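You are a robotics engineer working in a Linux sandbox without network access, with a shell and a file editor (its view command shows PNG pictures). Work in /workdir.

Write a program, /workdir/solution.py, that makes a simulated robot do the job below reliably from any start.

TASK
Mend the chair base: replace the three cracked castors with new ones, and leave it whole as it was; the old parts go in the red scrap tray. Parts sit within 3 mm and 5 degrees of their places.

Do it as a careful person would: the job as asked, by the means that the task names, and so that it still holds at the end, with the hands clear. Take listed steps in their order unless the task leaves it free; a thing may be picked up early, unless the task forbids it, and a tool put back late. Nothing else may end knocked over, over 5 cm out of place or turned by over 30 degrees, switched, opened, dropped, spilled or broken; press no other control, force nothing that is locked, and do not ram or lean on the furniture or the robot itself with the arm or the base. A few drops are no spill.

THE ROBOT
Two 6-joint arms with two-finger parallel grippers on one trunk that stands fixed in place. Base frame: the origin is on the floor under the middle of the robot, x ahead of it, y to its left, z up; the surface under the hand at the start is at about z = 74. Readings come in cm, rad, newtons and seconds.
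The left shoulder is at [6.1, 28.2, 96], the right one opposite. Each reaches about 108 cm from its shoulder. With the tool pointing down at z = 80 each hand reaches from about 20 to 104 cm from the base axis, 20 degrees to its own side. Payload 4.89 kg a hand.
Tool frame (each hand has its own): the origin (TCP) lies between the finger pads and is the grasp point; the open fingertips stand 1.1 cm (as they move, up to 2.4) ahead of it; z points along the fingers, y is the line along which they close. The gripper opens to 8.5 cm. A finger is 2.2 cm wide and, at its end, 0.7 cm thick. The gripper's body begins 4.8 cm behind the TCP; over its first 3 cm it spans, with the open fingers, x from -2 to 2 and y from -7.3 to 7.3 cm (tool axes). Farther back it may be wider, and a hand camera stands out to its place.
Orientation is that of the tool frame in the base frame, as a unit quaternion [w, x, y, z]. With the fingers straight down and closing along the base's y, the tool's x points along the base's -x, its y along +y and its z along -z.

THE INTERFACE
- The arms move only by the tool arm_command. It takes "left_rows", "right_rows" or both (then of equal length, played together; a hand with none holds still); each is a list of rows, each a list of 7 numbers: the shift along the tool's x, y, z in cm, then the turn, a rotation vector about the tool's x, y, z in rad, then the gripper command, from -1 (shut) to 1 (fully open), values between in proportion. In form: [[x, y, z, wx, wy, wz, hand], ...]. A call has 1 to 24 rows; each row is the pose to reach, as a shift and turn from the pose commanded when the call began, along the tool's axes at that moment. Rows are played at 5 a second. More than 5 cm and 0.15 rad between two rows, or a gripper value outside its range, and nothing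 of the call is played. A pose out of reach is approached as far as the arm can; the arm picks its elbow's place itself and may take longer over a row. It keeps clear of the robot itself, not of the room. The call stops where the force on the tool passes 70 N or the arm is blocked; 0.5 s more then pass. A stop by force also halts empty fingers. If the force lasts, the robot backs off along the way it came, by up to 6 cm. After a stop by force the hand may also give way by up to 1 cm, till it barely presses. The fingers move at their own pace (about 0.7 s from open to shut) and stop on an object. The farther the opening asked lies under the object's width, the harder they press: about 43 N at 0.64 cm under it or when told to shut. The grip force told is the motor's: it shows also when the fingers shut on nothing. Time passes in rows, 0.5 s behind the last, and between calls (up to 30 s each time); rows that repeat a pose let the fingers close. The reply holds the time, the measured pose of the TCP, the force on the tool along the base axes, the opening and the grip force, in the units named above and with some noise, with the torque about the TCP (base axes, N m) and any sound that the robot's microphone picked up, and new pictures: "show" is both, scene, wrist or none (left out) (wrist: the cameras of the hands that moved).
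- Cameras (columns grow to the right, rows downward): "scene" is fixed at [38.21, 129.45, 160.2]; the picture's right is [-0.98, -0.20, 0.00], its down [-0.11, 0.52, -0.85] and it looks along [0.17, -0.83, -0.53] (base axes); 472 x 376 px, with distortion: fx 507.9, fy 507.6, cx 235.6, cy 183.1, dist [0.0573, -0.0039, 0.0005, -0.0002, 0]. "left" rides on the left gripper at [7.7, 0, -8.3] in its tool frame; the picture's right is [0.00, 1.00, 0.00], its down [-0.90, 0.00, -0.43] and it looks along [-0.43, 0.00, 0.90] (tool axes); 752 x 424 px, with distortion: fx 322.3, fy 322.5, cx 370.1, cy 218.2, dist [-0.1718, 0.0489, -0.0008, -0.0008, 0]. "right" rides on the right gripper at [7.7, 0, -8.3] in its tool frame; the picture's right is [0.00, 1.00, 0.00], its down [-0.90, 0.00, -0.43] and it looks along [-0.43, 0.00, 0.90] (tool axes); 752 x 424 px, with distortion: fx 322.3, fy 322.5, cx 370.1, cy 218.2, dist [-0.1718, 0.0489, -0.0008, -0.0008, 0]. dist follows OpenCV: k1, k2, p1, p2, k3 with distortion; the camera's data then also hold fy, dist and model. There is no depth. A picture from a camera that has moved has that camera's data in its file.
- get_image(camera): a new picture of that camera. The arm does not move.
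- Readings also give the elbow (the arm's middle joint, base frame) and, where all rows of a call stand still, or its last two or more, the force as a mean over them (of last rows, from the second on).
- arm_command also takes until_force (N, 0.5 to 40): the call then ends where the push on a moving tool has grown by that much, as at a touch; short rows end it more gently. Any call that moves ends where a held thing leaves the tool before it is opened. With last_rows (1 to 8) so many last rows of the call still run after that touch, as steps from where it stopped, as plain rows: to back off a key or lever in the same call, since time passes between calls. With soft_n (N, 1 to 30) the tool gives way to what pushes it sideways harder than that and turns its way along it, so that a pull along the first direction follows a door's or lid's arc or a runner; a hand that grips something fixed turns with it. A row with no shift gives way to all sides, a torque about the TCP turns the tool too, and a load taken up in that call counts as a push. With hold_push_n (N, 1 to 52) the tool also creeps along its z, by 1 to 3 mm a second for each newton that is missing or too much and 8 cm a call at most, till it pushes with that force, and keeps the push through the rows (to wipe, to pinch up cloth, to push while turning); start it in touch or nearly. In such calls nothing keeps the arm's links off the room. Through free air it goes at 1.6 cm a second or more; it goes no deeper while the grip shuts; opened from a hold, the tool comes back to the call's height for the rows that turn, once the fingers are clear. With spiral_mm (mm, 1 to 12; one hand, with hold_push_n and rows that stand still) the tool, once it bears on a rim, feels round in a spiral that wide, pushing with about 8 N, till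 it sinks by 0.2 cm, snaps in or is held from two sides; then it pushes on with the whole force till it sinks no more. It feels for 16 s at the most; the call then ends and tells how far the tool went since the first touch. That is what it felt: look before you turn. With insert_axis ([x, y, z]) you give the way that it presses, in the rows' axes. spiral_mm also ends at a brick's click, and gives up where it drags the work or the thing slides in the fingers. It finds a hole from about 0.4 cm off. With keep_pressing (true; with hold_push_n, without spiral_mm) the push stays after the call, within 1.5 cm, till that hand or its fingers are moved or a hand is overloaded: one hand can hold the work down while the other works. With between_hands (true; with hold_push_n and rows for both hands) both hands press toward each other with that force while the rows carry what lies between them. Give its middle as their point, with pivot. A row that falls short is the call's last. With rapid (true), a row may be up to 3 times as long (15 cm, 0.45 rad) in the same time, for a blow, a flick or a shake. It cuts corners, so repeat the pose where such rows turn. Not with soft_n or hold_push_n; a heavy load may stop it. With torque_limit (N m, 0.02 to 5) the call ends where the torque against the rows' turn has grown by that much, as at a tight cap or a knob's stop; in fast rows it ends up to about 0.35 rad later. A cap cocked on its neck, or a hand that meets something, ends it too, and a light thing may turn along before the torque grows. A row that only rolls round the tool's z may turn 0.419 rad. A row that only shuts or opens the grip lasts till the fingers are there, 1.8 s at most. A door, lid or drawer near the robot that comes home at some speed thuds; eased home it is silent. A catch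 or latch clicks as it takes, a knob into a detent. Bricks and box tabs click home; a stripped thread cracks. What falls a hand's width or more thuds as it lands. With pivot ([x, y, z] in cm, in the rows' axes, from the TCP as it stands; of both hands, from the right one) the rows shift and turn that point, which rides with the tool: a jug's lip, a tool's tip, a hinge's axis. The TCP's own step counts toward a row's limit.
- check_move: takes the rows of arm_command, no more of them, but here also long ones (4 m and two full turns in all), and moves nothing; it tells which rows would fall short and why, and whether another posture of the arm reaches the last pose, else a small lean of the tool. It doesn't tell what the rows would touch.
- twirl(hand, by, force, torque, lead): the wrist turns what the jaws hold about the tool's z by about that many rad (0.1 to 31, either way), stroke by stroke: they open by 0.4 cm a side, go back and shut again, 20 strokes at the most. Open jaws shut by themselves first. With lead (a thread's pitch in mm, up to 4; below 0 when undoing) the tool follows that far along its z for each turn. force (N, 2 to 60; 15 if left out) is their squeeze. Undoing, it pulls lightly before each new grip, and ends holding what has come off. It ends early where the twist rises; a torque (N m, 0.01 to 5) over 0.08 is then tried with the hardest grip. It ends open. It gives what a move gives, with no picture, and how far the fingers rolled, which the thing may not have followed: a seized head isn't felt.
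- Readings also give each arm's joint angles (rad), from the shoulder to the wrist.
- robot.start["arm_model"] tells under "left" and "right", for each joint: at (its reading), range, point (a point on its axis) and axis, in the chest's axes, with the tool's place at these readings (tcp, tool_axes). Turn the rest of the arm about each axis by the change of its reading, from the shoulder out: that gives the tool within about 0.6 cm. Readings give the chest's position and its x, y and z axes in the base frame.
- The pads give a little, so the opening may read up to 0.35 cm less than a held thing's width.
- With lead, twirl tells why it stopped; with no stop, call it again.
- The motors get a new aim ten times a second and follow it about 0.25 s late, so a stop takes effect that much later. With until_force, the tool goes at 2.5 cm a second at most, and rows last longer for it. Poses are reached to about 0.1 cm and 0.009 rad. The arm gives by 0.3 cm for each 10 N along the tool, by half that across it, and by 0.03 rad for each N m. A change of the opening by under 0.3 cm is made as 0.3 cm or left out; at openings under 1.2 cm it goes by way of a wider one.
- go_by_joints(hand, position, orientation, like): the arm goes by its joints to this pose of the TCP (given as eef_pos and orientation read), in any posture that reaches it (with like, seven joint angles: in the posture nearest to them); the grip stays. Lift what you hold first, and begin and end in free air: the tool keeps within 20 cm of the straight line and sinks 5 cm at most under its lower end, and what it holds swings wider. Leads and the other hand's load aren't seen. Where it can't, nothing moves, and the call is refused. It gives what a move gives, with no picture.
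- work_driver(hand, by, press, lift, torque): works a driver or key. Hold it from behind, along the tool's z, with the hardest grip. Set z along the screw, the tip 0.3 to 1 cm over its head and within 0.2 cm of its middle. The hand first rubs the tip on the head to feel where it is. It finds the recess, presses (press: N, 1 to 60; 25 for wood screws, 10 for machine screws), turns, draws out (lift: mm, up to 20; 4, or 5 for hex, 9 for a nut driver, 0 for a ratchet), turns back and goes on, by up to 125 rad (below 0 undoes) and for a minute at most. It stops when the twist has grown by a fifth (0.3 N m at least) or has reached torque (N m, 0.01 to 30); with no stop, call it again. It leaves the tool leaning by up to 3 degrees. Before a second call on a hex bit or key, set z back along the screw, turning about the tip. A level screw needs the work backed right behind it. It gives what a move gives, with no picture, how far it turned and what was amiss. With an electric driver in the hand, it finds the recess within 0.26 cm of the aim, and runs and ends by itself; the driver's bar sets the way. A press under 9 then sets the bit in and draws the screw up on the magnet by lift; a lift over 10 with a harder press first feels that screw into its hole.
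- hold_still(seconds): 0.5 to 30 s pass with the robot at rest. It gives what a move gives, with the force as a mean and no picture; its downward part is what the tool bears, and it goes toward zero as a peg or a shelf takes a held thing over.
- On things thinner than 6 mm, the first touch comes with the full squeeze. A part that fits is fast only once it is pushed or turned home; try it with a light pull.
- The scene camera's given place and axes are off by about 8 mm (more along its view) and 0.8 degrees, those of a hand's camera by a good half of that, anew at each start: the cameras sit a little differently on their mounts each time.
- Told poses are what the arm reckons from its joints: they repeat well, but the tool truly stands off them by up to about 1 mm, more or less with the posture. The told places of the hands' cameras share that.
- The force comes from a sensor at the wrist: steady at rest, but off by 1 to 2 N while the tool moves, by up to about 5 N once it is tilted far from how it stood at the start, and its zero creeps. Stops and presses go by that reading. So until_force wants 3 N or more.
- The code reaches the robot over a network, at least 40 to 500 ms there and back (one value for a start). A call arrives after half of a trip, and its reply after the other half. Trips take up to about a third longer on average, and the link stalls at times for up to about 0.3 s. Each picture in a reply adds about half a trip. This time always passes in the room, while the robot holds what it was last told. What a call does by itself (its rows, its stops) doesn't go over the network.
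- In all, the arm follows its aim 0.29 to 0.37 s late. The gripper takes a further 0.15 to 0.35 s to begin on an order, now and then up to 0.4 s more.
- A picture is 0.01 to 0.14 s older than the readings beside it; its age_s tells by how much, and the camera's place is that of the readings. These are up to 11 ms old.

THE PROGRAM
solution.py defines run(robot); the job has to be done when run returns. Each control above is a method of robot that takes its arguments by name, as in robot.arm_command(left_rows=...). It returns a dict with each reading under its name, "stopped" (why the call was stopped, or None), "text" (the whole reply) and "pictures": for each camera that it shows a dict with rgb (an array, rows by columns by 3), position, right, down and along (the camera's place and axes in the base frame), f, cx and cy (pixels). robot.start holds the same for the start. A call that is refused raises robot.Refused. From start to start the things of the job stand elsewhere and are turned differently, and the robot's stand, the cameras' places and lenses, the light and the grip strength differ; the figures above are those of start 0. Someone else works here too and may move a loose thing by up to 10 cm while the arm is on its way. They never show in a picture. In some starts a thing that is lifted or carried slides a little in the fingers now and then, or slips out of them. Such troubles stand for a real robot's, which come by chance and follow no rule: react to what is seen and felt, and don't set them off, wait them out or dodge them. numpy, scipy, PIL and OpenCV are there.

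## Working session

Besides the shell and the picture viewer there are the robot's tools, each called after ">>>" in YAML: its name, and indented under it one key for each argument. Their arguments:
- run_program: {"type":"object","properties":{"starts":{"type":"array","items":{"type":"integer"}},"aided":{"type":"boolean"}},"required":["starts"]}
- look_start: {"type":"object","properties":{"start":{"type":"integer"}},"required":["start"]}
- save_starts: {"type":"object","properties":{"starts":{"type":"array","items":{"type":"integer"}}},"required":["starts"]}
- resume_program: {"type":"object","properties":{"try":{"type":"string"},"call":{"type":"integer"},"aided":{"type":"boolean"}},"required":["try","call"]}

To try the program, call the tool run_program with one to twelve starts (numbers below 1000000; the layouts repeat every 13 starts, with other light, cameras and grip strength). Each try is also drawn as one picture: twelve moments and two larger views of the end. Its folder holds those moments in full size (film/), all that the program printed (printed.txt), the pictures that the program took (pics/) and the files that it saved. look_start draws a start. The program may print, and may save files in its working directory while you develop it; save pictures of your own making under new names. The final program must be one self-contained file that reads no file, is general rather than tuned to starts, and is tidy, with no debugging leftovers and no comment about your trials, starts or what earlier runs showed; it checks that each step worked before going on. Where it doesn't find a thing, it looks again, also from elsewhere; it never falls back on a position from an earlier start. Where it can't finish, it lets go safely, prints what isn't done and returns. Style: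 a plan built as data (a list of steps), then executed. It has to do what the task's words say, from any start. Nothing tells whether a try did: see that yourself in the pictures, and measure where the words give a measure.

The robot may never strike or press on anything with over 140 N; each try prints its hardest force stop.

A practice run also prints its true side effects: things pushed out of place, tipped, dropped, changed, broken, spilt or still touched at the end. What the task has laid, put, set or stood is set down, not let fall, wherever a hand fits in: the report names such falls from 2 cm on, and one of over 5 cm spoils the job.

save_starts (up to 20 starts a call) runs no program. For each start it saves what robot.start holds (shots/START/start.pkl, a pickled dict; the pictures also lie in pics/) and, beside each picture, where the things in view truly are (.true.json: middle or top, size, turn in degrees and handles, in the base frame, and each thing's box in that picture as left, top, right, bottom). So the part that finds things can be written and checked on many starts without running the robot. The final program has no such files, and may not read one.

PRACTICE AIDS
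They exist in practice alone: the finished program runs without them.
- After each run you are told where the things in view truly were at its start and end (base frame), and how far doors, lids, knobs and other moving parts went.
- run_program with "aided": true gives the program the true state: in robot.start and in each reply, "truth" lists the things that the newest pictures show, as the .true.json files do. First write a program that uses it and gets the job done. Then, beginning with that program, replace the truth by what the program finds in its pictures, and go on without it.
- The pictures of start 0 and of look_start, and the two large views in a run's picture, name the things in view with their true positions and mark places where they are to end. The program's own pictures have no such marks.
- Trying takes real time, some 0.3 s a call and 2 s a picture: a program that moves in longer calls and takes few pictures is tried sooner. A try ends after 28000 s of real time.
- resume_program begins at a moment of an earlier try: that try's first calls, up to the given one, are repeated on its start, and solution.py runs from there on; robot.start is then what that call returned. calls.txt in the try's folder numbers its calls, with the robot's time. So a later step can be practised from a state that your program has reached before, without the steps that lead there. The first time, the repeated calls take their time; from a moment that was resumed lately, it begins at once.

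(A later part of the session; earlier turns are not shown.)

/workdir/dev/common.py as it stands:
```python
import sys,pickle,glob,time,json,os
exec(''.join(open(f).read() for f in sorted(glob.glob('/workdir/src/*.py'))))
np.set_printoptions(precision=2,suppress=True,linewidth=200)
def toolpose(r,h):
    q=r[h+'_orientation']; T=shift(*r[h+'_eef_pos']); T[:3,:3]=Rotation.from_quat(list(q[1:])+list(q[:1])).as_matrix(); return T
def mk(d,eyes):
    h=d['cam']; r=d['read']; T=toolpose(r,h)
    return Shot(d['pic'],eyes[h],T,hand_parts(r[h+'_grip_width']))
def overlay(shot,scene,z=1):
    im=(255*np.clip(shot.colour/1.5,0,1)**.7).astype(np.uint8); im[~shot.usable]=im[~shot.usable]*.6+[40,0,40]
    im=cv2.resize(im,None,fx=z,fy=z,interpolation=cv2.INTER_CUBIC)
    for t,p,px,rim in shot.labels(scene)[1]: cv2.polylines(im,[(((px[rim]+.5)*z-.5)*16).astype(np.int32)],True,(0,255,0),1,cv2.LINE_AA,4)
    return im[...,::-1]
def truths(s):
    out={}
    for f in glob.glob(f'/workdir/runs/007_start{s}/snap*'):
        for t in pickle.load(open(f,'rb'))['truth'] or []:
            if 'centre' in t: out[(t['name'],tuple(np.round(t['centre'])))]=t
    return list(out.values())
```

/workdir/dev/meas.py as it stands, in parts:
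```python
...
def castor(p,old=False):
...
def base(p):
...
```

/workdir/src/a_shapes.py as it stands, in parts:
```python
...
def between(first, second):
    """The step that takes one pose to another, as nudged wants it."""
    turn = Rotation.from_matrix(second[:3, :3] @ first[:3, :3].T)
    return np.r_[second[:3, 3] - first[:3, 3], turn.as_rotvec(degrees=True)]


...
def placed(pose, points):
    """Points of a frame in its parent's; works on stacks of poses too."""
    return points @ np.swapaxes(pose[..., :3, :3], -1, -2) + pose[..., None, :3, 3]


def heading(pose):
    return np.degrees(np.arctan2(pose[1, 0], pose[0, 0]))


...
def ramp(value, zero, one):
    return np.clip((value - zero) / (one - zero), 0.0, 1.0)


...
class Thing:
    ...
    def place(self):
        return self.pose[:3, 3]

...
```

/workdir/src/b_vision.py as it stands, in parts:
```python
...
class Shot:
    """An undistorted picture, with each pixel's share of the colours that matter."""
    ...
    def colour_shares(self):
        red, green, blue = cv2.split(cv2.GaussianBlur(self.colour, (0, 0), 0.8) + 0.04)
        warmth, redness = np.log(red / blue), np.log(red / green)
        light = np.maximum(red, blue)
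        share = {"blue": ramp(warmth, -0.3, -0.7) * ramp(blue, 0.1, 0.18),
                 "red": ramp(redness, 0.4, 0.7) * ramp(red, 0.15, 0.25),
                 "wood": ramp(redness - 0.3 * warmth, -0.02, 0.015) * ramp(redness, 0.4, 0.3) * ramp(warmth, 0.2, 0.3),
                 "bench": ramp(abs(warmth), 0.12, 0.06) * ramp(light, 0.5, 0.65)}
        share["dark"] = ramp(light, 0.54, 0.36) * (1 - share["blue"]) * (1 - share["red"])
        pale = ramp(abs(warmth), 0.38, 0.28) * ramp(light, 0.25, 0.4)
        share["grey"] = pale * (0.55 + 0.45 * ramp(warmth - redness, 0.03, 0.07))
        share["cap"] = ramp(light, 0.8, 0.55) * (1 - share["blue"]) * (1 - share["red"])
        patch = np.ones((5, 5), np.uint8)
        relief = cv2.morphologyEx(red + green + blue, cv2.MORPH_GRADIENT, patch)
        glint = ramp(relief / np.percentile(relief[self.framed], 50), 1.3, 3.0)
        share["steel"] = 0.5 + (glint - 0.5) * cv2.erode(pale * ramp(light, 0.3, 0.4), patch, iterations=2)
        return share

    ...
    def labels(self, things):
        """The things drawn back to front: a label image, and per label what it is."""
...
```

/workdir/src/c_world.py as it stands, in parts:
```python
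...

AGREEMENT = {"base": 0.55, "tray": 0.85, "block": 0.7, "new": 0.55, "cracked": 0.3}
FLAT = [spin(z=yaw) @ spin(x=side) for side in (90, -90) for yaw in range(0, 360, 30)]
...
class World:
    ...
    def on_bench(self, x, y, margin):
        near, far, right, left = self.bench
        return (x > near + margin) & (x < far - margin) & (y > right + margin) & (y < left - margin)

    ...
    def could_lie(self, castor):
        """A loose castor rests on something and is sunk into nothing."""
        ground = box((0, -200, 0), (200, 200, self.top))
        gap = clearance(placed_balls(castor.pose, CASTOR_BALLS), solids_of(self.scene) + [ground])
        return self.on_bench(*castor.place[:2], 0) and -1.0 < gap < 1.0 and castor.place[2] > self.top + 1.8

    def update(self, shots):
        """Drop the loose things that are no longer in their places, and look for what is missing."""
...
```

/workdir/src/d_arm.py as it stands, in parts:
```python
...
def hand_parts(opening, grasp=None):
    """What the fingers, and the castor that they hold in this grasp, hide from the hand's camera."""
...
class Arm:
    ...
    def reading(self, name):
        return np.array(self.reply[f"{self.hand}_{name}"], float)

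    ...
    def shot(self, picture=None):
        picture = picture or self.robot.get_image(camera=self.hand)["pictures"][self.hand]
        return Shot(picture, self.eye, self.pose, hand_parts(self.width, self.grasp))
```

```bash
        free = np.minimum(clearance(spots, world.obstacles(castor)), 15.0) * world.on_bench(MAP_X, MAP_Y, 9)
        worth = (free > 9) * (free - np.hypot(MAP_X - castor.place[0], MAP_Y - castor.place[1]) / 20 - abs(MAP_X - 55) / 20)
        return [Choice(shift(x, y, world.top + height) @ way, 0.2 * rank)
                for rank, (x, y) in enumerate(peaks(worth, 1.0, 10.0, 6))
                for ways, height in ((FLAT, HALF_AXLE), (ON_RIMS, WHEEL_RADIUS)) for way in ways]
E
cat > src/f_job.py <<'E'


# -------------------------------------------------------------------- the job
# A view is (x, y, z of the point looked at; the tool's yaw and lean; the camera's
# distance).  Points count from the hub's foot; the right arm mirrors y and yaw.

SURVEY = [(-8, 22, 0, 0, 10, 48), (-5, 40, 0, -25, 0, 45), (-8, 8, 6, -90, 0, 30),
          (-8, 0, 6, 0, -10, 32), (-10, 12, 6, 80, 10, 30)]
WIDER_SURVEY = [(-12, 45, 0, 70, -10, 40), (15, 20, 0, 60, -20, 42), (20, 8, 0, -20, -40, 42),
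                (12, 25, 0, -90, -10, 42), (-12, 35, 0, -80, -10, 40), (-12, 15, 0, 0, -25, 36)]
OVERVIEWS = [(62, 15, 0, 0, 0, 55), (55, 30, 0, -60, -10, 55), (70, 10, 0, 0, -25, 55)]
GLANCES = [(0, -25), (-70, -5), (70, -5), (0, 0), (0, -45), (-70, -40), (70, -40)]
SEARCH = [(0, 0), (0.3, 0), (-0.3, 0), (0, 0.3), (0, -0.3), (0.6, 0), (-0.6, 0),
          (0.4, 0.35), (-0.4, -0.35), (0.4, -0.35), (-0.4, 0.35)]
ATTEMPTS = 7

Step = namedtuple("Step", "words action arguments", defaults=[()])


def viewpoint(target, yaw, lean, distance):
    """The tool's pose that has the hand camera look at a point."""
    camera, along = np.array([7.7, 0, -8.3]), np.array([-0.43, 0, 0.903])
    return shift(*target) @ spin(z=yaw) @ spin(y=lean) @ DOWN @ shift(*(-camera - distance * along))


class Job:
    def __init__(self, robot):
        self.robot, self.world = robot, World()
        self.arms = [Arm(robot, "left"), Arm(robot, "right")]
        self.arm = self.arms[0]     # the one at work; the other is parked
        self.planner = Planner(self.world, self.arms)

    # ---- getting about

    def travel(self, arm, end):
        for other in self.arms:
            if other is not arm and end is not arm.parked:
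                self.park(other)
                self.arm = arm
        balls, solids = hand_balls(arm.width, arm.grasp), self.world.obstacles()
        legs = self.planner.route(arm, arm.pose, end, balls, solids)
        if legs is None:
            legs = self.planner.way_out(arm, arm.pose, end, balls, solids)
        if legs is None:
            raise Setback(f"the {arm.hand} arm has no clear way")
        arm.go(*legs)

    def park(self, arm):
        if not close(arm.pose, arm.parked, 3.0, 10):
            self.travel(arm, arm.parked)

    def back_off(self, arm):
        """Open the fingers and draw them away along themselves."""
        arm.grasp = self.world.held = None
        arm.grip(GAPE)
        arm.go(line(arm.pose, arm.pose @ shift(z=-STANDOFF)))

    # ---- looking

    def shots_from(self, arm, poses):
        """A shot from each of the poses that the arm can get to."""
        for pose in poses:
            balls = hand_balls(arm.width, arm.grasp)
            if self.planner.route(arm, arm.parked, pose, balls, self.world.obstacles()) is not None:
                self.travel(arm, pose)
                yield arm.shot()

    def tour(self, views, origin):
        for arm in sorted(self.arms, key=lambda arm: arm is not self.arm):
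            arm.opening = FULL_OPENING
            yield from self.shots_from(arm, [viewpoint(origin + (x, y * arm.side, z), yaw * arm.side, lean, distance)
                                             for x, y, z, yaw, lean, distance in views])

    def glances(self, arm, place):
        """Shots of one place from several sides."""
        x, y, _ = place - arm.shoulder
        target, swing = (*place[:2], self.world.top), np.degrees(np.arctan2(y, x))
        poses = [viewpoint(target, swing + yaw, lean, 36) @ shift(x=-3) for yaw, lean in GLANCES]
        return list(islice(self.shots_from(arm, poses), 4))

    def survey(self):
        """Find the base, what sits in it and what lies round it."""
        world = self.world
        if not world.base and not world.find_base([arm.shot() for arm in self.arms]):
            if not any(world.find_base([shot]) for shot in self.tour(OVERVIEWS, BENCH_ABOUT * UP)):
                raise Setback("the chair base is not in sight")
        views = SURVEY + WIDER_SURVEY * bool(world.bench)
        shots = list(self.tour(views, world.base.place))
        world.calibrate(shots)
        world.map_bench(shots)
        if not all(socket.castor for socket in world.sockets):
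            raise Setback("not every castor on the base could be made out")
        world.update(shots)
        self.find_missing(NUMBERS, [WIDER_SURVEY, SURVEY])

    def find_missing(self, kinds, tours=(SURVEY, WIDER_SURVEY)):
        shots = []
        for views in tours:
            if set(kinds) & set(self.world.missing):
                self.lay_aside()
                shots += self.tour(views, self.world.base.place)
                self.world.update(shots)

    def measure_grasp(self, arm, shot):
        """Fit the held castor to a shot, in the ways in which it can slide between the pads."""
        axle = inv(arm.grasp)[:3, 1]
        by_treads = abs(axle[1]) < 0.5
        frame = spin(y=np.degrees(np.arctan2(axle[0], axle[2])) * by_treads)
        leeway = np.array([0.4, 0.03, 0.4, 0.3, 6, 8 if by_treads else 0.3])
        shots, known = [shot.of_hand(frame)], inv(arm.grasp @ frame)
        castor = Thing(self.world.held.kind, known)
        centred = Matcher(castor, shots, []).climb(known, leeway * (1, 0, not by_treads, 0, 0, 0), 3)
        fits = []
        for seed in [known] + [centred @ spin(y=turn) for turn in (0, -12, 12, -25, 25)]:
            castor.pose = seed
            support = fit_edges(shots, [castor], {castor: leeway}, (12, 6, 3, 2), stems=True)
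            fits.append((support * (1.03 if close(castor.pose, known, 0.2, 3) else 1.0), castor.pose))
        arm.grasp = inv(frame @ max(fits, key=lambda fit: fit[0])[1])

    # ---- handling castors

    def take_hold(self, arm, castor, grasp):
        """Go to a castor, look whether it is still there, and close the fingers on it."""
        arm.opening, planned = GAPE, castor.pose
        self.travel(arm, castor.pose @ grasp @ shift(z=-STANDOFF))
        if castor in self.world.loose:
            shots = [arm.shot()]
            if self.world.confirm(castor, shots) is False or not close(castor.pose, planned, 0.7, 12):
                raise Setback("the castor no longer lies as it did")
        tool = castor.pose @ grasp
        self.planner.failed.append(tool)
        arm.settle(tool @ shift(z=-STANDOFF))
        arm.go(line(arm.pose, tool), until_force=8)
        arm.settle(tool)
        arm.grip(0.0)
        if not 4.3 < arm.width < 5.3:
            raise Setback("the fingers did not close on the wheels")
        self.planner.failed.pop()

    def pick_up(self, move):
        arm, castor, world = move.arm, move.castor, self.world
        self.take_hold(arm, castor, move.grasp)
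        if castor in world.loose:
            world.loose.remove(castor)
        else:
            self.pull_out(arm, next(socket for socket in world.sockets if socket.castor is castor))
        arm.grasp, world.held = move.grasp, castor
        self.measure_grasp(arm, arm.shot())

    def pull_out(self, arm, socket):
        start, socket.fast = arm.pose, False
        for _ in range(8):
            arm.nudge(0.3 * UP)
            if arm.pose[2, 3] > start[2, 3] + 0.45:
                break
        socket.castor = None
        arm.go(line(arm.pose, raised(start, STEM_LENGTH + 0.6), 0.4))
        if arm.width < 4.3:
            raise Setback("the castor did not come out")

    def fetch(self, castors, grasps, goals):
        """Pick up one of the castors so that it can be taken to a goal, by way of the bench if need be."""
        if self.world.held:
            if self.goal_in_reach(goals) is not None:
                return
            castors = [self.world.held, *castors]
            self.lay_aside()
        for _ in range(3):
            move = next(self.planner.moves(castors, grasps, goals), None)
            if move:
                return self.pick_up(move)
            self.shift_closer(castors, grasps, goals)
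        raise Setback("no grasp leads to the castor's place")

    def shift_closer(self, castors, grasps, goals):
        """Lay one of the castors where a hand can take it on to a goal."""
        for castor in castors:
            lies = castor.pose
            for move in list(islice(self.planner.moves([castor], ALL_GRASPS, self.planner.bench_goals(castor)), 25)):
                castor.pose = move.goal
                helps = any(self.planner.moves([castor], grasps, goals))
                castor.pose = lies
                if helps:
                    self.pick_up(move)
                    return self.set_down([Choice(move.goal @ spin(y=turn), abs(turn)) for turn in (0, -5, 5)])
        raise Setback("no castor can be got hold of")

    def goal_in_reach(self, goals):
        """The best of the goals for the castor as it is held now."""
        arm, planner = self.arm, self.planner
        found = planner.pairings(arm, self.world.held, [Choice(arm.grasp, 0.0)], goals)
        balls, solids = hand_balls(arm.width, arm.grasp), self.world.obstacles()
        for _, move in sorted(found, key=lambda entry: entry[0])[:6]:
            if planner.way_out(arm, arm.pose, planner.hover(move.goal) @ arm.grasp, balls, solids) is not None:
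                return move.goal
        return None

    def carry(self, goals):
        """Bring the held castor over the best goal and see how it sits in the hand there."""
        arm = self.arm
        for _ in range(3):
            goal, grasp = self.goal_in_reach(goals), arm.grasp
            if goal is None:
                break
            self.travel(arm, self.planner.hover(goal) @ grasp)
            shot = arm.shot()
            self.measure_grasp(arm, shot)
            if close(arm.grasp, grasp, 0.4, 5):
                return goal, shot
        raise Setback("the castor can't be brought to its place as it is held")

    def set_down(self, goals):
        """Lower the held castor till it touches, and let go."""
        arm, world, castor = self.arm, self.world, self.world.held
        goal, shot = self.carry(goals)
        castor.pose = goal
        if world.in_tray(castor):
            tray = world.props["tray"]
            planned = tray.pose
            if world.confirm(tray, [shot]) is False or not close(tray.pose, planned, 0.7, 4):
                raise Setback("the tray no longer stands where it did")
        tool = goal @ arm.grasp
        self.planner.failed.append(tool)
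        arm.settle(self.planner.hover(goal) @ arm.grasp)
        arm.go(line(arm.pose, raised(tool, 1.2)), until_force=5)
        if arm.follow(line(arm.pose, raised(tool, -1.0), 0.12), until_force=4):
            raise Setback("the castor found nothing to rest on")
        self.planner.failed.pop()
        world.loose.append(castor)
        self.back_off(arm)
        if world.confirm(castor, [arm.shot()]) is False:
            raise Setback("the castor did not stay where it was laid")

    def lay_aside(self):
        if self.world.held:
            self.world.held.pose = self.arm.pose @ inv(self.arm.grasp)
            self.set_down(self.planner.bench_goals(self.world.held))

    def feel_in(self, arm, seated):
        """Lower the stem with a light push, giving way sideways; how far it stays short of home."""
        bias, force = arm.nudge(), np.zeros(3)
        for _ in range(26):
            short = arm.pose[2, 3] - seated[2, 3]
            if force[2] > 4.5 and (norm(force[:2]) < 1.0 or short < 0.5):
                break
            inside = short < STEM_LENGTH - 0.5 and force[2] < 2
            sink = 0.3 if inside and short > 0.35 else np.clip(0.025 * (6 - force[2]), 0.0, 0.12)
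            force = arm.nudge([*np.clip(0.02 * force[:2], -0.1, 0.1), -sink]) - bias
            if short < -0.7:
                break
        return arm.pose[2, 3] - seated[2, 3]

    def push_home(self, arm, limit):
        """Push down in small steps till the stem snaps in or the force gets to the limit; then ease off."""
        bias, start = arm.nudge(), arm.pose
        for _ in range(14):
            push = (arm.nudge(-0.25 * UP) - bias)[2]
            snapped = "snap" in str(arm.reply.get("heard"))
            if snapped or push > limit or arm.pose[2, 3] < start[2, 3] - 0.6:
                break
        for _ in range(4):
            if push > 2.0:
                push = (arm.nudge(0.03 * push * UP) - bias)[2]
        return bias

    def holds_fast(self, arm, bias):
        """Try the castor with a light pull."""
        for steps in range(1, 7):
            pull = (bias - arm.nudge(0.1 * UP))[2]
            if pull > 4.0:
                break
        arm.nudge(-min(0.1 * steps, 0.03 * pull if pull > 4.0 else 1.0) * UP)
        return pull > 4.0

    # ---- the steps of the plan

    def scrap(self, socket=None):
        """Take the socket's cracked castor, and any that lies about, to the tray."""
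        world = self.world
        while True:
            self.find_missing(["tray", "cracked"])
            if "tray" not in world.props:
                raise Setback("the scrap tray is not in sight")
            castors = [c for c in world.loose if c.kind == "cracked" and not world.in_tray(c)]
            if socket and socket.holds("cracked"):
                castors = castors or [socket.castor]
            if not castors and not world.held:
                return
            goals = self.planner.tray_goals()
            self.fetch(castors, FACE_GRASPS, goals)
            self.set_down(goals)

    def stand(self, socket):
        """Stand a new castor in the socket."""
        world, goals = self.world, self.planner.socket_goals(socket)
        self.find_missing(["new"])
        if socket.holds("new"):
            return
        if socket.castor:
            raise Setback("the cracked castor is still in the socket")
        self.fetch([castor for castor in world.loose if castor.kind == "new"], FITTING_GRASPS, goals)
        arm, castor = self.arm, world.held
        goal, _ = self.carry(goals)
        self.planner.failed.append(goal @ arm.grasp)
        for along, across in SEARCH:
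            seated = goal @ shift(across, along, 0) @ arm.grasp
            arm.go(line(arm.pose, raised(seated, STEM_LENGTH + 0.35), 0.4), until_force=5)
            arm.settle(raised(seated, STEM_LENGTH + 0.35))
            short = self.feel_in(arm, seated)
            if abs(short) < 0.6:
                break
            arm.go(line(arm.pose, raised(arm.pose, STEM_LENGTH + 0.7 - short), 0.4))
            self.measure_grasp(arm, arm.shot())
        else:
            raise Setback("the stem did not find the hole")
        self.planner.failed.pop()
        arm.nudge(0.12 * UP)
        castor.pose, socket.castor = goal, castor
        self.back_off(arm)

    def press(self, socket):
        """Take the standing castor from above, turn it as the old one was turned and press it home."""
        self.stand(socket)
        if socket.fast:
            return
        castor, planner = socket.castor, self.planner
        yaw, solids, options = heading(castor.pose), self.world.obstacles(castor), []
        turn = wrapped(socket.heading - yaw)
        for arm, grasp, by in product(self.arms, PRESSING_GRASPS, (turn, turn - np.copysign(360, turn))):
            yaws = np.linspace(yaw, yaw + by, int(abs(by) / 6) + 2)
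            tools = np.array([raised(socket.seat(angle), 0.15) @ grasp for angle in yaws])
            if arm.room(tools, hand_balls(5.0), solids, self.world.top).min() > LEAST_GAP:
                cost = planner.costs(arm, tools[[0, -1]], solids).sum() + abs(by) / 180 + (arm is not self.arm)
                options.append((cost, arm, grasp, tools))
        cost, arm, grasp, tools = min(options, key=lambda option: option[0], default=(np.inf,) * 4)
        if cost == np.inf:
            raise Setback("no hand can get at the castor from above")
        castor.pose = raised(socket.seat(yaw), 0.1)
        self.take_hold(arm, castor, grasp)
        arm.go(tools)
        arm.settle(tools[-1])
        castor.pose = socket.seat(socket.heading)
        socket.fast = self.holds_fast(arm, self.push_home(arm, 55))
        self.back_off(arm)
        if not socket.fast:
            raise Setback("the castor did not snap in")

    def withdraw(self):
        self.lay_aside()
        for arm in sorted(self.arms, key=lambda arm: arm is not self.arm):
            self.park(arm)

    def recover(self):
        """After a setback: get the hand free, and look afresh at the place where it happened."""
        arm = self.arm
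        place = arm.pose[:3, 3]
        if arm.grasp is None or arm.width < 4.0:
            self.back_off(arm)
            arm.opening = FULL_OPENING
        shots = self.glances(arm, place) if self.world.bench else []
        if shots:
            self.world.update(shots)

    def carry_out(self, plan):
        """Do the steps in turn, each with several attempts; True if all of them worked."""
        troubled, done = False, []
        for step in plan:
            for _ in range(ATTEMPTS):
                try:
                    if troubled:
                        self.recover()
                    step.action(self, *step.arguments)
                    troubled = False
                    break
                except Setback as setback:
                    print(f"{step.words}: {setback}")
                    troubled = True
            print(f"{'NOT DONE' if troubled else 'done'}: {step.words}")
            done.append(not troubled)
        return all(done)


def mending_plan(world):
    """Old castors out first, which leaves the most room; then the new ones in, from right to left."""
    sockets = sorted((socket for socket in world.sockets if not socket.mended), key=lambda socket: socket.mouth[1])
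    plan = [Step(f"scrap the cracked castor of leg {socket.number + 1}", Job.scrap, (socket,))
            for socket in sockets if socket.holds("cracked")]
    for socket in sockets:
        plan += [Step(f"stand a new castor in leg {socket.number + 1}", Job.stand, (socket,)),
                 Step(f"press the castor of leg {socket.number + 1} home", Job.press, (socket,))]
    return plan


def run(robot):
    job = Job(robot)
    if job.carry_out([Step("survey the bench", Job.survey)]):
        job.carry_out(mending_plan(job.world))
    job.carry_out([Step("take the hands away", Job.withdraw)])
E
python3 - <<'E'
s=open('/workdir/src/b_vision.py').read()
s=s.replace('''(220, 400)
''','''(220, 400)
MAP_X, MAP_Y = MAP_CORNER[:, None, None] + MAP_CELL * np.indices(MAP_SIZE[::-1])[::-1]
''')
s=s.replace('''    rows, columns = np.indices(MAP_SIZE[::-1])
    total = count = 0''','''    rows, columns = np.indices(MAP_X.shape)
    total = count = 0''')
open('/workdir/src/b_vision.py','w').write(s)
s=open('/workdir/src/a_shapes.py').read()
s=s.replace('''CASTORS = ("new", "cracked")
''','''CASTORS = ("new", "cracked")
NUMBERS = {"new": 5, "tray": 1, "block": 1, "cracked": 3}
''')
open('/workdir/src/a_shapes.py','w').write(s)
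s=open('/workdir/dev/common.py').read()
s=s.replace("Shot(d['pic'],eyes[h],T,r[h+'_grip_width'])","Shot(d['pic'],eyes[h],T,hand_parts(r[h+'_grip_width']))")
open('/workdir/dev/common.py','w').write(s)
s=open('/workdir/dev/tv.py').read()
s=s.replace("w.update(shots,dict(new=int(os.environ.get('N',5)),cracked=int(os.environ.get('C',3))))","NUMBERS.update(new=int(os.environ.get('N',5)),cracked=int(os.environ.get('C',3))); w.update(shots); P('  bench',np.array(w.bench)-hub[[0,0,1,1]],w.missing)")
s=s.replace(",cv2.resize(np.dstack([w.bench*255]*3),(110,500))","").replace("bench=w.bench)","bench=tuple(w.bench))").replace("    shots=[mk(d,eyes) for d in ds]\n    w.map","    w.map")
open('/workdir/dev/tv.py','w').write(s)
E
cd /workdir; python3 - <<'E'
exec(open('/workdir/dev/common.py').read())
for side in(1,-1): print(across_wheels(side,45,22))
print(by_faces(25,0,.8))
E
OMP_NUM_THREADS=1 python3 dev/tv.py | grep -v "tray\|block \|leaflet"
```

```text
[[-0.26  0.93 -0.26  0.13]
 [ 0.71  0.   -0.71  0.35]
 [-0.66 -0.37 -0.66  0.33]
 [ 0.    0.    0.    1.  ]]
[[-0.26 -0.93 -0.26  0.13]
 [-0.71 -0.    0.71 -0.35]
 [-0.66  0.37 -0.66  0.33]
 [ 0.    0.    0.    1.  ]]
[[-0.91  0.    0.42 -1.14]
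 [ 0.    1.    0.    0.  ]
 [-0.42  0.   -0.91  0.43]
 [ 0.    0.    0.    1.  ]]
== 1 True [ 0.67 -0.5   0.  ]
  base [ 0.1  -0.05 -0.03] 35.98 [('new', -0.1, 0.96), ('cracked', -0.1, 0.82), ('cracked', -0.1, 0.97), ('cracked', -0.1, 0.7), ('new', -0.1, 0.95)]
  bench [-29.2  40.3 -61.   61. ] ['new', 'block']
   new [73.62 19.39 76.32] err [-0.02 -0.11  0.02]  agree 0.94 4.0
   new [51.9  32.49 76.32] err [ 0.02 -0.12  0.02]  agree 0.96 4.0
   [ 1.21  4.9   5.73 18.79]
== 2 True [ 0.17 -0.5   0.  ]
  base [ 0.13 -0.01  0.02] 35.95 [('new', -0.0, 0.99), ('cracked', -0.0, 0.48), ('cracked', -0.0, 0.89), ('cracked', -0.0, 0.37), ('new', -0.0, 0.97)]
  bench [-29.2  32.8 -61.   61. ] []
   new [69.25  8.62 76.37] err [0.05 0.03 0.07]  agree 0.99 3.9
   new [51.64  1.35 76.37] err [0.02 0.04 0.07]  agree 1.0 4.0
   new [41.16  4.53 76.37] err [0.06 0.06 0.07]  agree 0.99 4.0
   [ 1.09  5.13  6.18 10.23]
== 3 True [-0.33  0.31  0.  ]
  base [ 0.03  0.   -0.03] 35.97 [('new', -0.2, 0.97), ('cracked', -0.2, 0.72), ('cracked', -0.2, 0.87), ('cracked', -0.2, 0.59), ('new', -0.2, 0.96)]
  bench [-29.7  38.3 -61.5  61. ] []
   new [77.87 23.05 76.32] err [-0.1  -0.06  0.02]  agree 0.86 3.9
   new [52.02 -0.43 76.32] err [-0.09 -0.    0.02]  agree 0.99 4.0
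   new [61.14 38.97 76.32] err [-0.06 -0.03  0.02]  agree 0.96 2.7
   [ 0.68  4.63  5.68 10.93]
== 4 True [-0.2  -0.19  0.  ]
  base [ 0.07  0.   -0.06] 36.13 [('new', -0.1, 0.96), ('cracked', -0.1, 0.44), ('cracked', -0.1, 0.88), ('cracked', -0.1, 0.66), ('new', -0.1, 0.95)]
  bench [-29.7  40.3 -61.   61.1] []
   new [50.84 44.76 76.29] err [-0.07  0.01 -0.01]  agree 0.98 4.0
   new [65.34 45.2  76.29] err [-0.13  0.   -0.01]  agree 0.97 3.9
   new [59.51 25.08 76.29] err [-0.12  0.04 -0.01]  agree 0.99 3.1
   [0.86 4.53 5.6  9.72]
== 5 True [ 0.11 -0.19  0.  ]
  base [0.16 0.03 0.02] 35.91 [('new', 0.0, 0.96), ('cracked', 0.0, 0.56), ('cracked', 0.0, 0.92), ('cracked', 0.0, 0.79), ('new', 0.0, 0.95)]
  bench [-29.2  40.3 -61.5  61. ] []
   new [55.66 51.85 76.37] err [0.07 0.1  0.07]  agree 0.97 4.0
   new [57.47 41.68 76.37] err [0.14 0.04 0.07]  agree 0.98 3.8
   new [43.85 58.87 76.37] err [0.11 0.06 0.07]  agree 0.95 2.0
   [ 0.9   5.26  6.41 10.18]
== 6 True [0.49 0.19 0.  ]
  base [ 0.15 -0.04  0.02] 36.18 [('new', -0.1, 0.98), ('cracked', -0.1, 0.71), ('cracked', -0.1, 0.92), ('cracked', -0.1, 0.63), ('new', -0.1, 0.97)]
  bench [-29.2  40.3 -61.   61. ] []
   new [39.65 33.57 76.37] err [ 0.01 -0.12  0.07]  agree 0.9 4.0
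   new [38.79 18.71 76.37] err [ 0.09 -0.06  0.07]  agree 0.98 3.7
   new [65.12 23.76 76.37] err [0.01 0.   0.07]  agree 0.97 3.2
   [0.63 4.13 5.16 9.4 ]
== 7 False False
  base [ 0.12  0.09 -0.08] 36.02 [('new', 0.3, 0.97), ('cracked', 0.3, 0.8), ('cracked', 0.3, 0.94), ('cracked', 0.3, 0.78), ('new', 0.3, 0.95)]
  bench [-29.2  40.3 -61.   61.5] []
   new [77.69 15.06 76.27] err [ 0.03  0.07 -0.03]  agree 0.98 3.5
   new [60.34  5.02 76.27] err [ 0.06  0.1  -0.03]  agree 0.99 3.8
   new [50.39 50.64 76.27] err [-0.01  0.1  -0.03]  agree 0.99 2.0
   [ 1.86  6.64  7.67 11.59]
== 8 True [ 0.49 -0.31  0.  ]
  base [ 0.02  0.06 -0.01] 36.12 [('new', 0.0, 0.98), ('cracked', 0.0, 0.74), ('cracked', 0.0, 0.95), ('cracked', 0.0, 0.57), ('new', 0.0, 0.97)]
  bench [-29.7  39.8 -61.   61.5] []
   new [73.33 33.82 76.34] err [-0.11  0.11  0.04]  agree 0.97 3.8
   new [76.82 17.21 76.34] err [-0.19  0.04  0.04]  agree 0.9 3.9
   new [48.49 10.51 76.34] err [-0.02  0.03  0.04]  agree 0.99 4.0
   [ 0.79  4.93  6.03 10.27]
== 9 True [ 0.17 -1.    0.  ]
  base [0.06 0.02 0.  ] 36.07 [('new', 0.1, 0.96), ('cracked', 0.1, 0.84), ('cracked', 0.1, 0.97), ('cracked', 0.1, 0.73), ('new', 0.1, 0.94)]
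  bench [-29.7  40.3 -61.5  61. ] []
   new [50.72 29.03 76.35] err [-0.11  0.09  0.05]  agree 0.95 4.0
   new [45.99 44.55 76.35] err [-0.14 -0.05  0.05]  agree 0.96 2.0
   new [44.92  6.07 76.35] err [-0.07 -0.07  0.05]  agree 0.99 4.0
   [ 0.84  5.05  6.16 10.07]
== 10 True [0.67 0.25 0.  ]
  base [ 0.08  0.01 -0.05] 36.04 [('new', -0.3, 0.98), ('cracked', -0.3, 0.71), ('cracked', -0.3, 0.94), ('cracked', -0.3, 0.62), ('new', -0.3, 0.96)]
  bench [-29.7  40.3 -61.   61.5] []
   new [85.78 33.55 76.3 ] err [-0.04 -0.    0.  ]  agree 0.97 3.5
   new [61.77 42.9  76.3 ] err [-0.05  0.05  0.  ]  agree 0.84 4.0
   new [75.77 20.27 76.3 ] err [-0.03  0.05  0.  ]  agree 0.98 3.5
   [0.87 4.54 5.36 9.28]
== 11 True [-0.2   0.12  0.  ]
  base [ 0.14 -0.03 -0.09] 36.01 [('new', -0.3, 0.97), ('cracked', -0.3, 0.68), ('cracked', -0.3, 0.94), ('cracked', -0.3, 0.55), ('new', -0.3, 0.96)]
  bench [-29.7  36.1 -61.   61.5] []
   new [58.58 37.73 76.26] err [ 0.01 -0.04 -0.04]  agree 0.84 4.0
   new [48.54 55.8  76.26] err [ 0.03 -0.05 -0.04]  agree 0.88 2.0
   new [64.47 18.47 76.26] err [ 0.03 -0.02 -0.04]  agree 0.96 2.8
   [0.61 3.87 4.87 9.06]
== 12 True [-0.01 -0.5   0.  ]
  base [0.11 0.06 0.02] 36.01 [('new', -0.0, 0.98), ('cracked', -0.0, 0.78), ('cracked', -0.0, 0.96), ('cracked', -0.0, 0.68), ('new', -0.0, 0.97)]
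  bench [-29.2  40.3 -61.   61.5] []
   new [60.03 42.86 76.37] err [0.03 0.03 0.07]  agree 0.98 4.0
   new [57.14 29.84 76.37] err [0.02 0.05 0.07]  agree 0.99 4.0
   new [51.17  5.11 76.37] err [-0.    0.09  0.07]  agree 0.99 3.9
   [ 0.7   4.96  6.1  10.79]
```

```bash
cd /workdir && python3 - <<'E'
s=open('src/b_vision.py').read()
s=s.replace('''        share["grey"] = pale * (0.55 + 0.45 * ramp(warmth - redness, 0.03, 0.07))
''','''        share["warm"] = pale * ramp(warmth - redness, 0.03, 0.07)
        share["grey"] = 0.55 * pale + 0.45 * share["warm"]
''')
open('src/b_vision.py','w').write(s)
s=open('src/c_world.py').read()
s=s.replace('''        return self.on_bench(*castor.place[:2], 0) and -1.0 < gap < 1.0 and castor.place[2] > self.top + 1.8''','''        rests = -1.0 < gap < (3.5 if "block" in self.missing else 1.0)
        return rests and self.on_bench(*castor.place[:2], 0) and castor.place[2] > self.top + 1.8''')
s=s.replace('"block": 0.7,','"block": 0.6,')
open('src/c_world.py','w').write(s)
E
cat > dev/tail.py <<'E'


# ======================= development hooks =======================
import time as _time, pickle as _pickle, traceback as _tb
np.set_printoptions(precision=2, suppress=True, linewidth=200)
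_log = open("log.txt", "w"); _state = dict(n=0, calls=0, truth=None, job=None); _t0 = _time.time()
def _L(*a):
    print(f"[c{_state['calls']} p{_state['n']} {_time.time()-_t0:.0f}s]", *a, file=_log, flush=True)
def _overlay(shot, scene):
    im = (255*np.clip(shot.colour/1.5, 0, 1)**.6).astype(np.uint8)
    for t, p, px, rim in shot.labels(scene)[1]:
        cv2.polylines(im, [(px[rim]*16).astype(np.int32)], True, (0, 255, 0), 1, cv2.LINE_AA, 4)
    return im[..., ::-1]
def _shot(self):
    r = self.robot.get_image(camera=self.hand); _state['n'] += 1; _state['calls'] += 1; _state['truth'] = r.get('truth')
    w = _state['job'].world
    pic = dict(r["pictures"][self.hand]); pic['rgb'] = cv2.imencode('.png', pic['rgb'])[1]
    _pickle.dump(dict(pic=pic, cam=self.hand, tool=self.pose, width=self.width, grasp=self.grasp, mount=self.eye.mount, wb=self.eye.bench_colour,
                      truth=r.get('truth'), base=w.base and w.base.pose, bench=w.bench and tuple(w.bench), held=w.held and w.held.kind, props={k: t.pose for k, t in w.props.items()},
                      loose=[(t.kind, t.pose) for t in w.loose], sockets=[(k.castor and (k.castor.kind, k.castor.pose), k.fast) for k in w.sockets]), open(f"shot_{_state['n']:03d}.pkl", "wb"))
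    return Shot(r["pictures"][self.hand], self.eye, self.pose, hand_parts(self.width, self.grasp))
Arm.shot = _shot
def _wrap(cls, name, after=None, before=None):
    f = getattr(cls, name)
    def g(self, *a, **k):
        b = before(self, *a, **k) if before else None
        t = _time.time()
        try: r = f(self, *a, **k)
        except Setback as e:
            if not hasattr(e, 'seen'):
                e.seen = 1; _L('SETBACK', e, '<', ' '.join(x.name for x in _tb.extract_stack()[-14:] + _tb.extract_tb(e.__traceback__) if x.name != 'g'))
            raise
        if after: after(self, r, b, *a, **k)
        return r
    setattr(cls, name, g)
def _err(kind, pose):
    c = placed(pose, np.array([-.19, 0, -1.5]))[0]
    ts = [t for t in _state['truth'] or [] if t['name'] == dict(new='blue castor', cracked='cracked castor')[kind]]
    if not ts: return ''
    t = min(ts, key=lambda t: norm(c-t['centre']))
    return f"err {c-t['centre']} tilt {np.degrees(np.arccos(pose[2,2])):.1f}/{t['tilt']}"
def _mg(self, r, b, arm, shot):
    pose = shot.tool @ inv(arm.grasp)
    _L('grasp', self.world.held.kind, 'w', arm.width, 'change', between(inv(b), inv(arm.grasp)), _err(self.world.held.kind, pose))
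    cv2.imwrite(f"held_{_state['n']:03d}.jpg", _overlay(shot, [self.world.base, Thing(self.world.held.kind, pose)])[80:480, 200:700])
_wrap(Job, 'measure_grasp', _mg, lambda self, arm, shot: arm.grasp)
_wrap(Job, '__init__', lambda self, *a: _state.update(job=self))
def _cmd(self, steps, **k):
    _state['calls'] += 1
    try: _command(self, steps, **k)
    finally:
        r = self.reply
        _L('   .', self.hand[0], len(steps), self.pose[:3, 3], 'F', self.reading('force'), 'w', self.width, r.get('heard', ''), str(r['stopped'] or '')[:200])
_command = Arm.command; Arm.command = _cmd
_wrap(Job, 'pick_up', None, lambda self, m: _L('PICK', m.arm.hand, m.castor.kind, m.castor.place, 'toolz', m.grasp[:3, 2], 'goal', m.goal[:3, 3], round(heading(m.goal))))
_wrap(Job, 'feel_in', lambda self, r, b, arm, seated: _L('FEEL short', round(r, 2), 'off', (arm.pose-seated)[:2, 3]))
_wrap(Job, 'holds_fast', lambda self, r, *a: _L('FAST', r))
_wrap(World, 'confirm', lambda self, r, b, t, shots: _L('confirm', t.kind, t.place, r, between(b, t.pose), _err(t.kind, t.pose) if t.kind in CASTORS else ''), lambda self, t, shots: t.pose)
_wrap(World, 'update', lambda self, *a: _L('UPDATE missing', self.missing, [(t.kind, t.place) for t in self.loose], [k.castor and k.castor.kind for k in self.sockets]))
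for _n in ('survey', 'scrap', 'stand', 'press', 'recover', 'withdraw', 'shift_closer', 'inspect'):
    if hasattr(Job, _n): _wrap(Job, _n, None, lambda self, *a, _n=_n: _L('==', _n))
E
cat > build.sh <<'E'
#!/bin/sh
cd /workdir
cat src/*.py > solution.py
for f in "$@"; do cat dev/$f.py >> solution.py; done
python3 -m py_compile solution.py && (python3 -m pyflakes solution.py 2>/dev/null; wc -l solution.py)
E
chmod +x build.sh; ./build.sh tail; python3 dev/tv.py 1
```

```text
1565 solution.py
== 1 True [ 0.67 -0.5   0.  ]
  base [ 0.1  -0.05 -0.03] 35.98 [('new', -0.1, 0.96), ('cracked', -0.1, 0.82), ('cracked', -0.1, 0.97), ('cracked', -0.1, 0.7), ('new', -0.1, 0.95)]
  bench [-29.2  40.3 -61.   61. ] []
   leaflet [93.65 39.5  87.27] None 0.0
   tray [ 57.9  -32.32  73.97] err [ 0.1  -0.02  0.02]  agree 0.98 3.2
   block [42.44 32.17 73.97] err [ 0.04 -0.13 -0.03]  agree 0.99 2.8
   new [73.62 19.39 76.32] err [-0.02 -0.11  0.02]  agree 0.94 4.0
   new [51.9  32.49 76.32] err [ 0.02 -0.12  0.02]  agree 0.96 4.0
   new [43.05 27.57 79.1 ] err [ 0.04 -0.04 -0.22]  agree 0.97 4.0
   [ 1.12  5.17  6.2  13.07]
```

>>> run_program:
  starts: [0]
  aided: true

```text
start 0: the program ran to its end; ended at 645 s after 297 calls; force stops 0; side effects: none; picture: runs/008_start0/film.png
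truly, at the start (base frame, cm): blue castor middle [69.1, 48.8, 76.3], turned -36.0 degrees; blue castor middle [49.5, 16.0, 76.3], turned 172.0 degrees; blue castor middle [90.1, -8.9, 84.3], turned -90.0 degrees; blue castor middle [90.1, 18.9, 84.3], turned -90.0 degrees; blue castor middle [52.3, -5.6, 76.3], turned -162.0 degrees; cracked castor middle [47.4, 5.0, 84.3], turned -90.0 degrees; cracked castor middle [63.7, -17.4, 84.3], turned -90.0 degrees; cracked castor middle [63.7, 27.4, 84.3], turned -90.0 degrees; scrap tray top [57.0, -33.5, 74.4], turned -90.0 degrees; red scrap tray middle [57.0, -33.5, 76.7], turned -90.0 degrees; castor block middle [50.8, 35.0, 75.4], turned -90.0 degrees
truly, at the end (base frame, cm): blue castor middle [47.4, 5.0, 84.3], turned -91.0 degrees; blue castor middle [63.7, -17.5, 84.3], turned -91.0 degrees; blue castor middle [90.1, -8.9, 84.3], turned -90.0 degrees; blue castor middle [90.1, 18.9, 84.3], turned -90.0 degrees; blue castor middle [63.7, 27.4, 84.3], turned -91.0 degrees; cracked castor middle [50.3, -30.4, 76.0], turned -150.0 degrees; cracked castor middle [63.1, -30.0, 76.0], turned 1.0 degrees; cracked castor middle [60.7, -36.0, 76.0], turned -180.0 degrees; scrap tray top [57.0, -33.5, 74.4], turned -90.0 degrees
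done: survey the bench
done: scrap the cracked castor of leg 4
done: scrap the cracked castor of leg 3
done: scrap the cracked castor of leg 2
done: stand a new castor in leg 4
done: press the castor of leg 4 home
done: stand a new castor in leg 3
done: press the castor of leg 3 home
done: stand a new castor in leg 2
done: press the castor of leg 2 home
done: take the hands away
```

View /workdir/runs/008_start0/film.png

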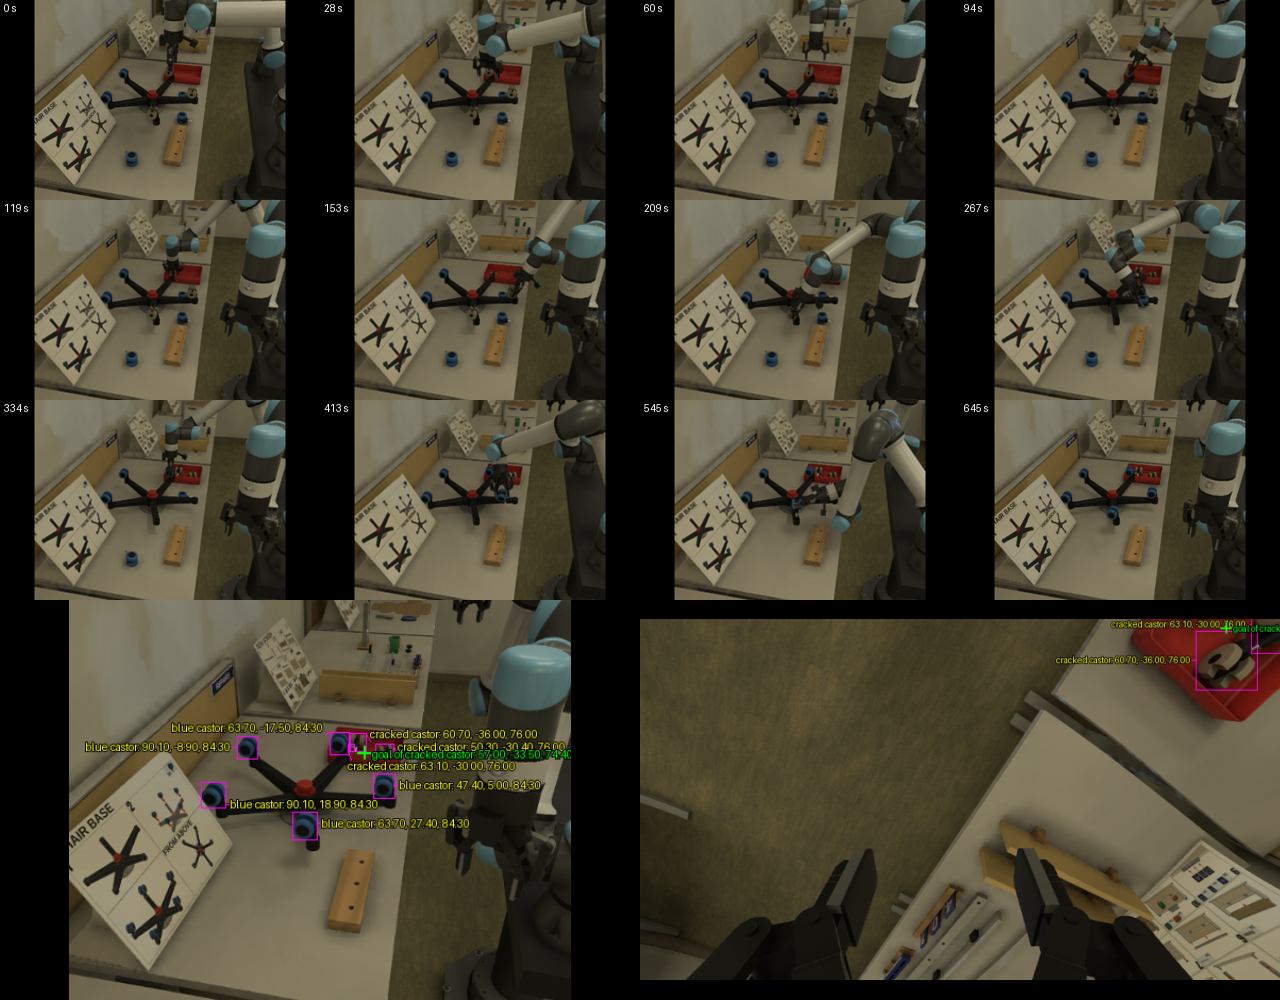

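```bash
cd /workdir && wc -l src/*; grep -v "\]    \." runs/008_start0/log.txt | cut -c1-200
```

```text
  221 src/a_shapes.py
  311 src/b_vision.py
  240 src/c_world.py
  168 src/d_arm.py
  166 src/e_plan.py
  398 src/f_job.py
 1504 total
[c0 p0 0s] == survey
[c25 p12 52s] confirm new [67.51 49.5  76.34] True [-0.21  0.07  0.   -0.    0.    6.64] err [-0.26 -0.03  0.04] tilt 90.0/90
[c25 p12 53s] confirm new [53.62 -5.   76.34] True [ 0.05  0.    0.3  -0.    0.   -1.27] err [-0.02 -0.1   0.04] tilt 90.0/90
[c25 p12 55s] confirm new [50.87 15.85 76.34] True [ 0.1  -0.07  0.15  0.   -0.    0.14] err [-0.14 -0.12  0.04] tilt 90.0/90
[c25 p12 55s] confirm tray [ 57.09 -33.51  73.99] True [-0.16  0.24  0.    0.    0.    0.11] 
[c25 p12 56s] confirm block [50.6  34.93 73.99] True [ 0.1  -0.32  0.    0.    0.   -0.6 ] 
[c25 p12 56s] UPDATE missing [] [('new', array([67.51, 49.5 , 76.34])), ('new', array([53.62, -5.  , 76.34])), ('new', array([50.87, 15.85, 76.34]))] ['new', 'cracked', 'cracked', 'cracked', 'new']
[c25 p12 56s] == scrap
[c25 p12 56s] PICK right cracked [ 63.95 -17.48  85.79] toolz [ 0.42  0.   -0.91] goal [ 51.09 -31.52  76.89] -60
[c39 p13 88s] grasp cracked w 4.73 change [ 0.06 -0.01  0.29 -0.06 14.24 -0.15] err [-0.2   0.02 -0.06] tilt 14.4/1
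[c43 p14 98s] grasp cracked w 4.68 change [ -0.06   0.01   0.54  -0.17 -13.75   0.02] err [-0.01 -0.   -0.28] tilt 37.1/40
[c45 p15 103s] grasp cracked w 4.68 change [ 0.01  0.02  0.01  0.   -0.01  0.12] err [ 0.01 -0.05 -0.25] tilt 51.0/54
[c45 p15 103s] confirm tray [ 56.99 -33.64  73.99] True [-0.1  -0.13  0.    0.    0.    0.19] 
[c53 p16 122s] confirm cracked [ 63.11 -28.8   76.57] True [ 0.02 -0.3  -0.33 -0.66 -0.71  0.42] err [ 0.03 -0.09 -0.22] tilt 51.7/49
[c53 p16 122s] == scrap
[c53 p16 122s] PICK right cracked [47.57  4.92 85.79] toolz [ 0.42  0.   -0.91] goal [ 50.98 -31.67  76.89] -60
[c69 p17 151s] grasp cracked w 4.68 change [ 0.04 -0.06  0.22 -0.22 -2.61 -0.11] err [ 0.1  -0.01 -0.13] tilt 2.5/0
[c73 p18 163s] grasp cracked w 4.68 change [ 0.27  0.09  0.76  0.66  2.01 -0.1 ] err [-0.02  0.03 -0.17] tilt 53.2/55
[c75 p19 167s] grasp cracked w 4.68 change [ 0.   -0.01 -0.01  0.16 -0.46 -0.3 ] err [-0.04  0.08 -0.13] tilt 50.6/53
[c75 p19 167s] confirm tray [ 56.99 -33.64  73.99] None [0. 0. 0. 0. 0. 0.] 
[c83 p20 185s] confirm cracked [ 50.85 -31.35  76.48] True [ -0.13   0.31  -0.41 -84.79 143.84  61.32] err [ 0.27 -0.58  1.92] tilt 169.1/49
[c83 p20 185s] == scrap
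[c83 p20 185s] PICK right cracked [63.82 27.41 85.79] toolz [ 0.42  0.   -0.91] goal [ 60.62 -38.62  76.89] -90
[c95 p21 211s] grasp cracked w 4.73 change [-0.07 -0.02  0.17 -0.1  -2.32 -0.28] err [ 0.05 -0.06 -0.2 ] tilt 2.0/1
[c99 p22 226s] grasp cracked w 4.68 change [-0.2  -0.1   0.34 -0.24  1.79  0.19] err [-0.11  0.07 -0.32] tilt 52.4/56
[c99 p22 226s] confirm tray [ 57.05 -33.35  73.99] True [ 0.06  0.28  0.    0.    0.   -0.19] 
[c105 p23 242s] confirm cracked [ 60.71 -37.25  76.51] True [ 0.1   0.36 -0.38  4.79 -0.36  0.23] err [ 0.    0.09 -0.17] tilt 55.8/49
[c105 p23 242s] == stand
[c105 p23 243s] PICK right new [50.87 15.85 76.34] toolz [-0.26  0.77 -0.59] goal [ 63.92 -17.14  85.79] 10
[c109 p24 250s] confirm new [50.95 15.94 76.34] True [0.08 0.09 0.   0.   0.   0.22] err [-0.06 -0.04  0.04] tilt 90.0/90
[c115 p25 261s] grasp new w 4.99 change [ 0.04 -0.03 -0.02 -0.14 -0.01  0.16] err [-0.09 -0.03 -0.05] tilt 89.9/90
[c119 p26 277s] grasp new w 4.99 change [ 0.02 -0.03 -0.02  0.1   0.52 -0.02] err [ 0.04 -0.07 -0.14] tilt 0.8/1
[c141 p26 324s] FEEL short 0.03 off [ 0.12 -0.04]
[c144 p26 331s] == press
[c144 p26 331s] == stand
[c166 p26 386s] FAST True
[c168 p26 391s] == stand
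[c168 p26 391s] PICK left new [67.51 49.5  76.34] toolz [-0.26  0.77 -0.59] goal [47.3   3.92 85.79] -30
[c172 p27 402s] confirm new [67.73 49.47 76.34] True [ 0.22 -0.02  0.    0.   -0.   -0.13] err [-0.04 -0.05  0.04] tilt 90.0/90
[c181 p28 416s] grasp new w 4.99 change [ 0.05 -0.02 -0.13  0.42  0.2  -0.42] err [-0.03 -0.08  0.06] tilt 90.1/90
[c185 p29 431s] grasp new w 4.99 change [ 0.03 -0.   -0.06  0.12  0.28 -0.12] err [-0.09 -0.09 -0.09] tilt 0.3/2
[c205 p29 472s] FEEL short 0.06 off [-0.03 -0.12]
[c208 p29 478s] == press
[c208 p29 478s] == stand
[c232 p29 534s] FAST True
[c234 p29 539s] == stand
[c234 p29 539s] PICK left new [53.62 -5.   76.34] toolz [-0.14  0.94 -0.31] goal [62.16 25.44 85.79] -80
[c237 p30 543s] confirm new [53.57 -4.99 76.34] True [-0.05  0.    0.   -0.   -0.    0.17] err [-0.07 -0.1   0.04] tilt 90.0/90
[c244 p31 557s] grasp new w 4.99 change [-0.02 -0.02 -0.08 -0.38 -1.05  0.83] err [-0.03 -0.07 -0.02] tilt 89.0/90
[c249 p32 578s] grasp new w 4.97 change [ 0.14 -0.03  0.02 -1.74 -0.7   4.8 ] err [-0.07 -0.03  0.  ] tilt 5.0/6
[c251 p33 582s] grasp new w 4.97 change [ 0.02  0.    0.02 -0.    0.11 -0.06] err [-0.14 -0.09 -0.06] tilt 0.3/2
[c272 p33 632s] FEEL short 0.07 off [ 0.11 -0.03]
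[c275 p33 639s] == press
[c275 p33 639s] == stand
[c294 p33 693s] FAST True
[c296 p33 697s] == withdraw
```

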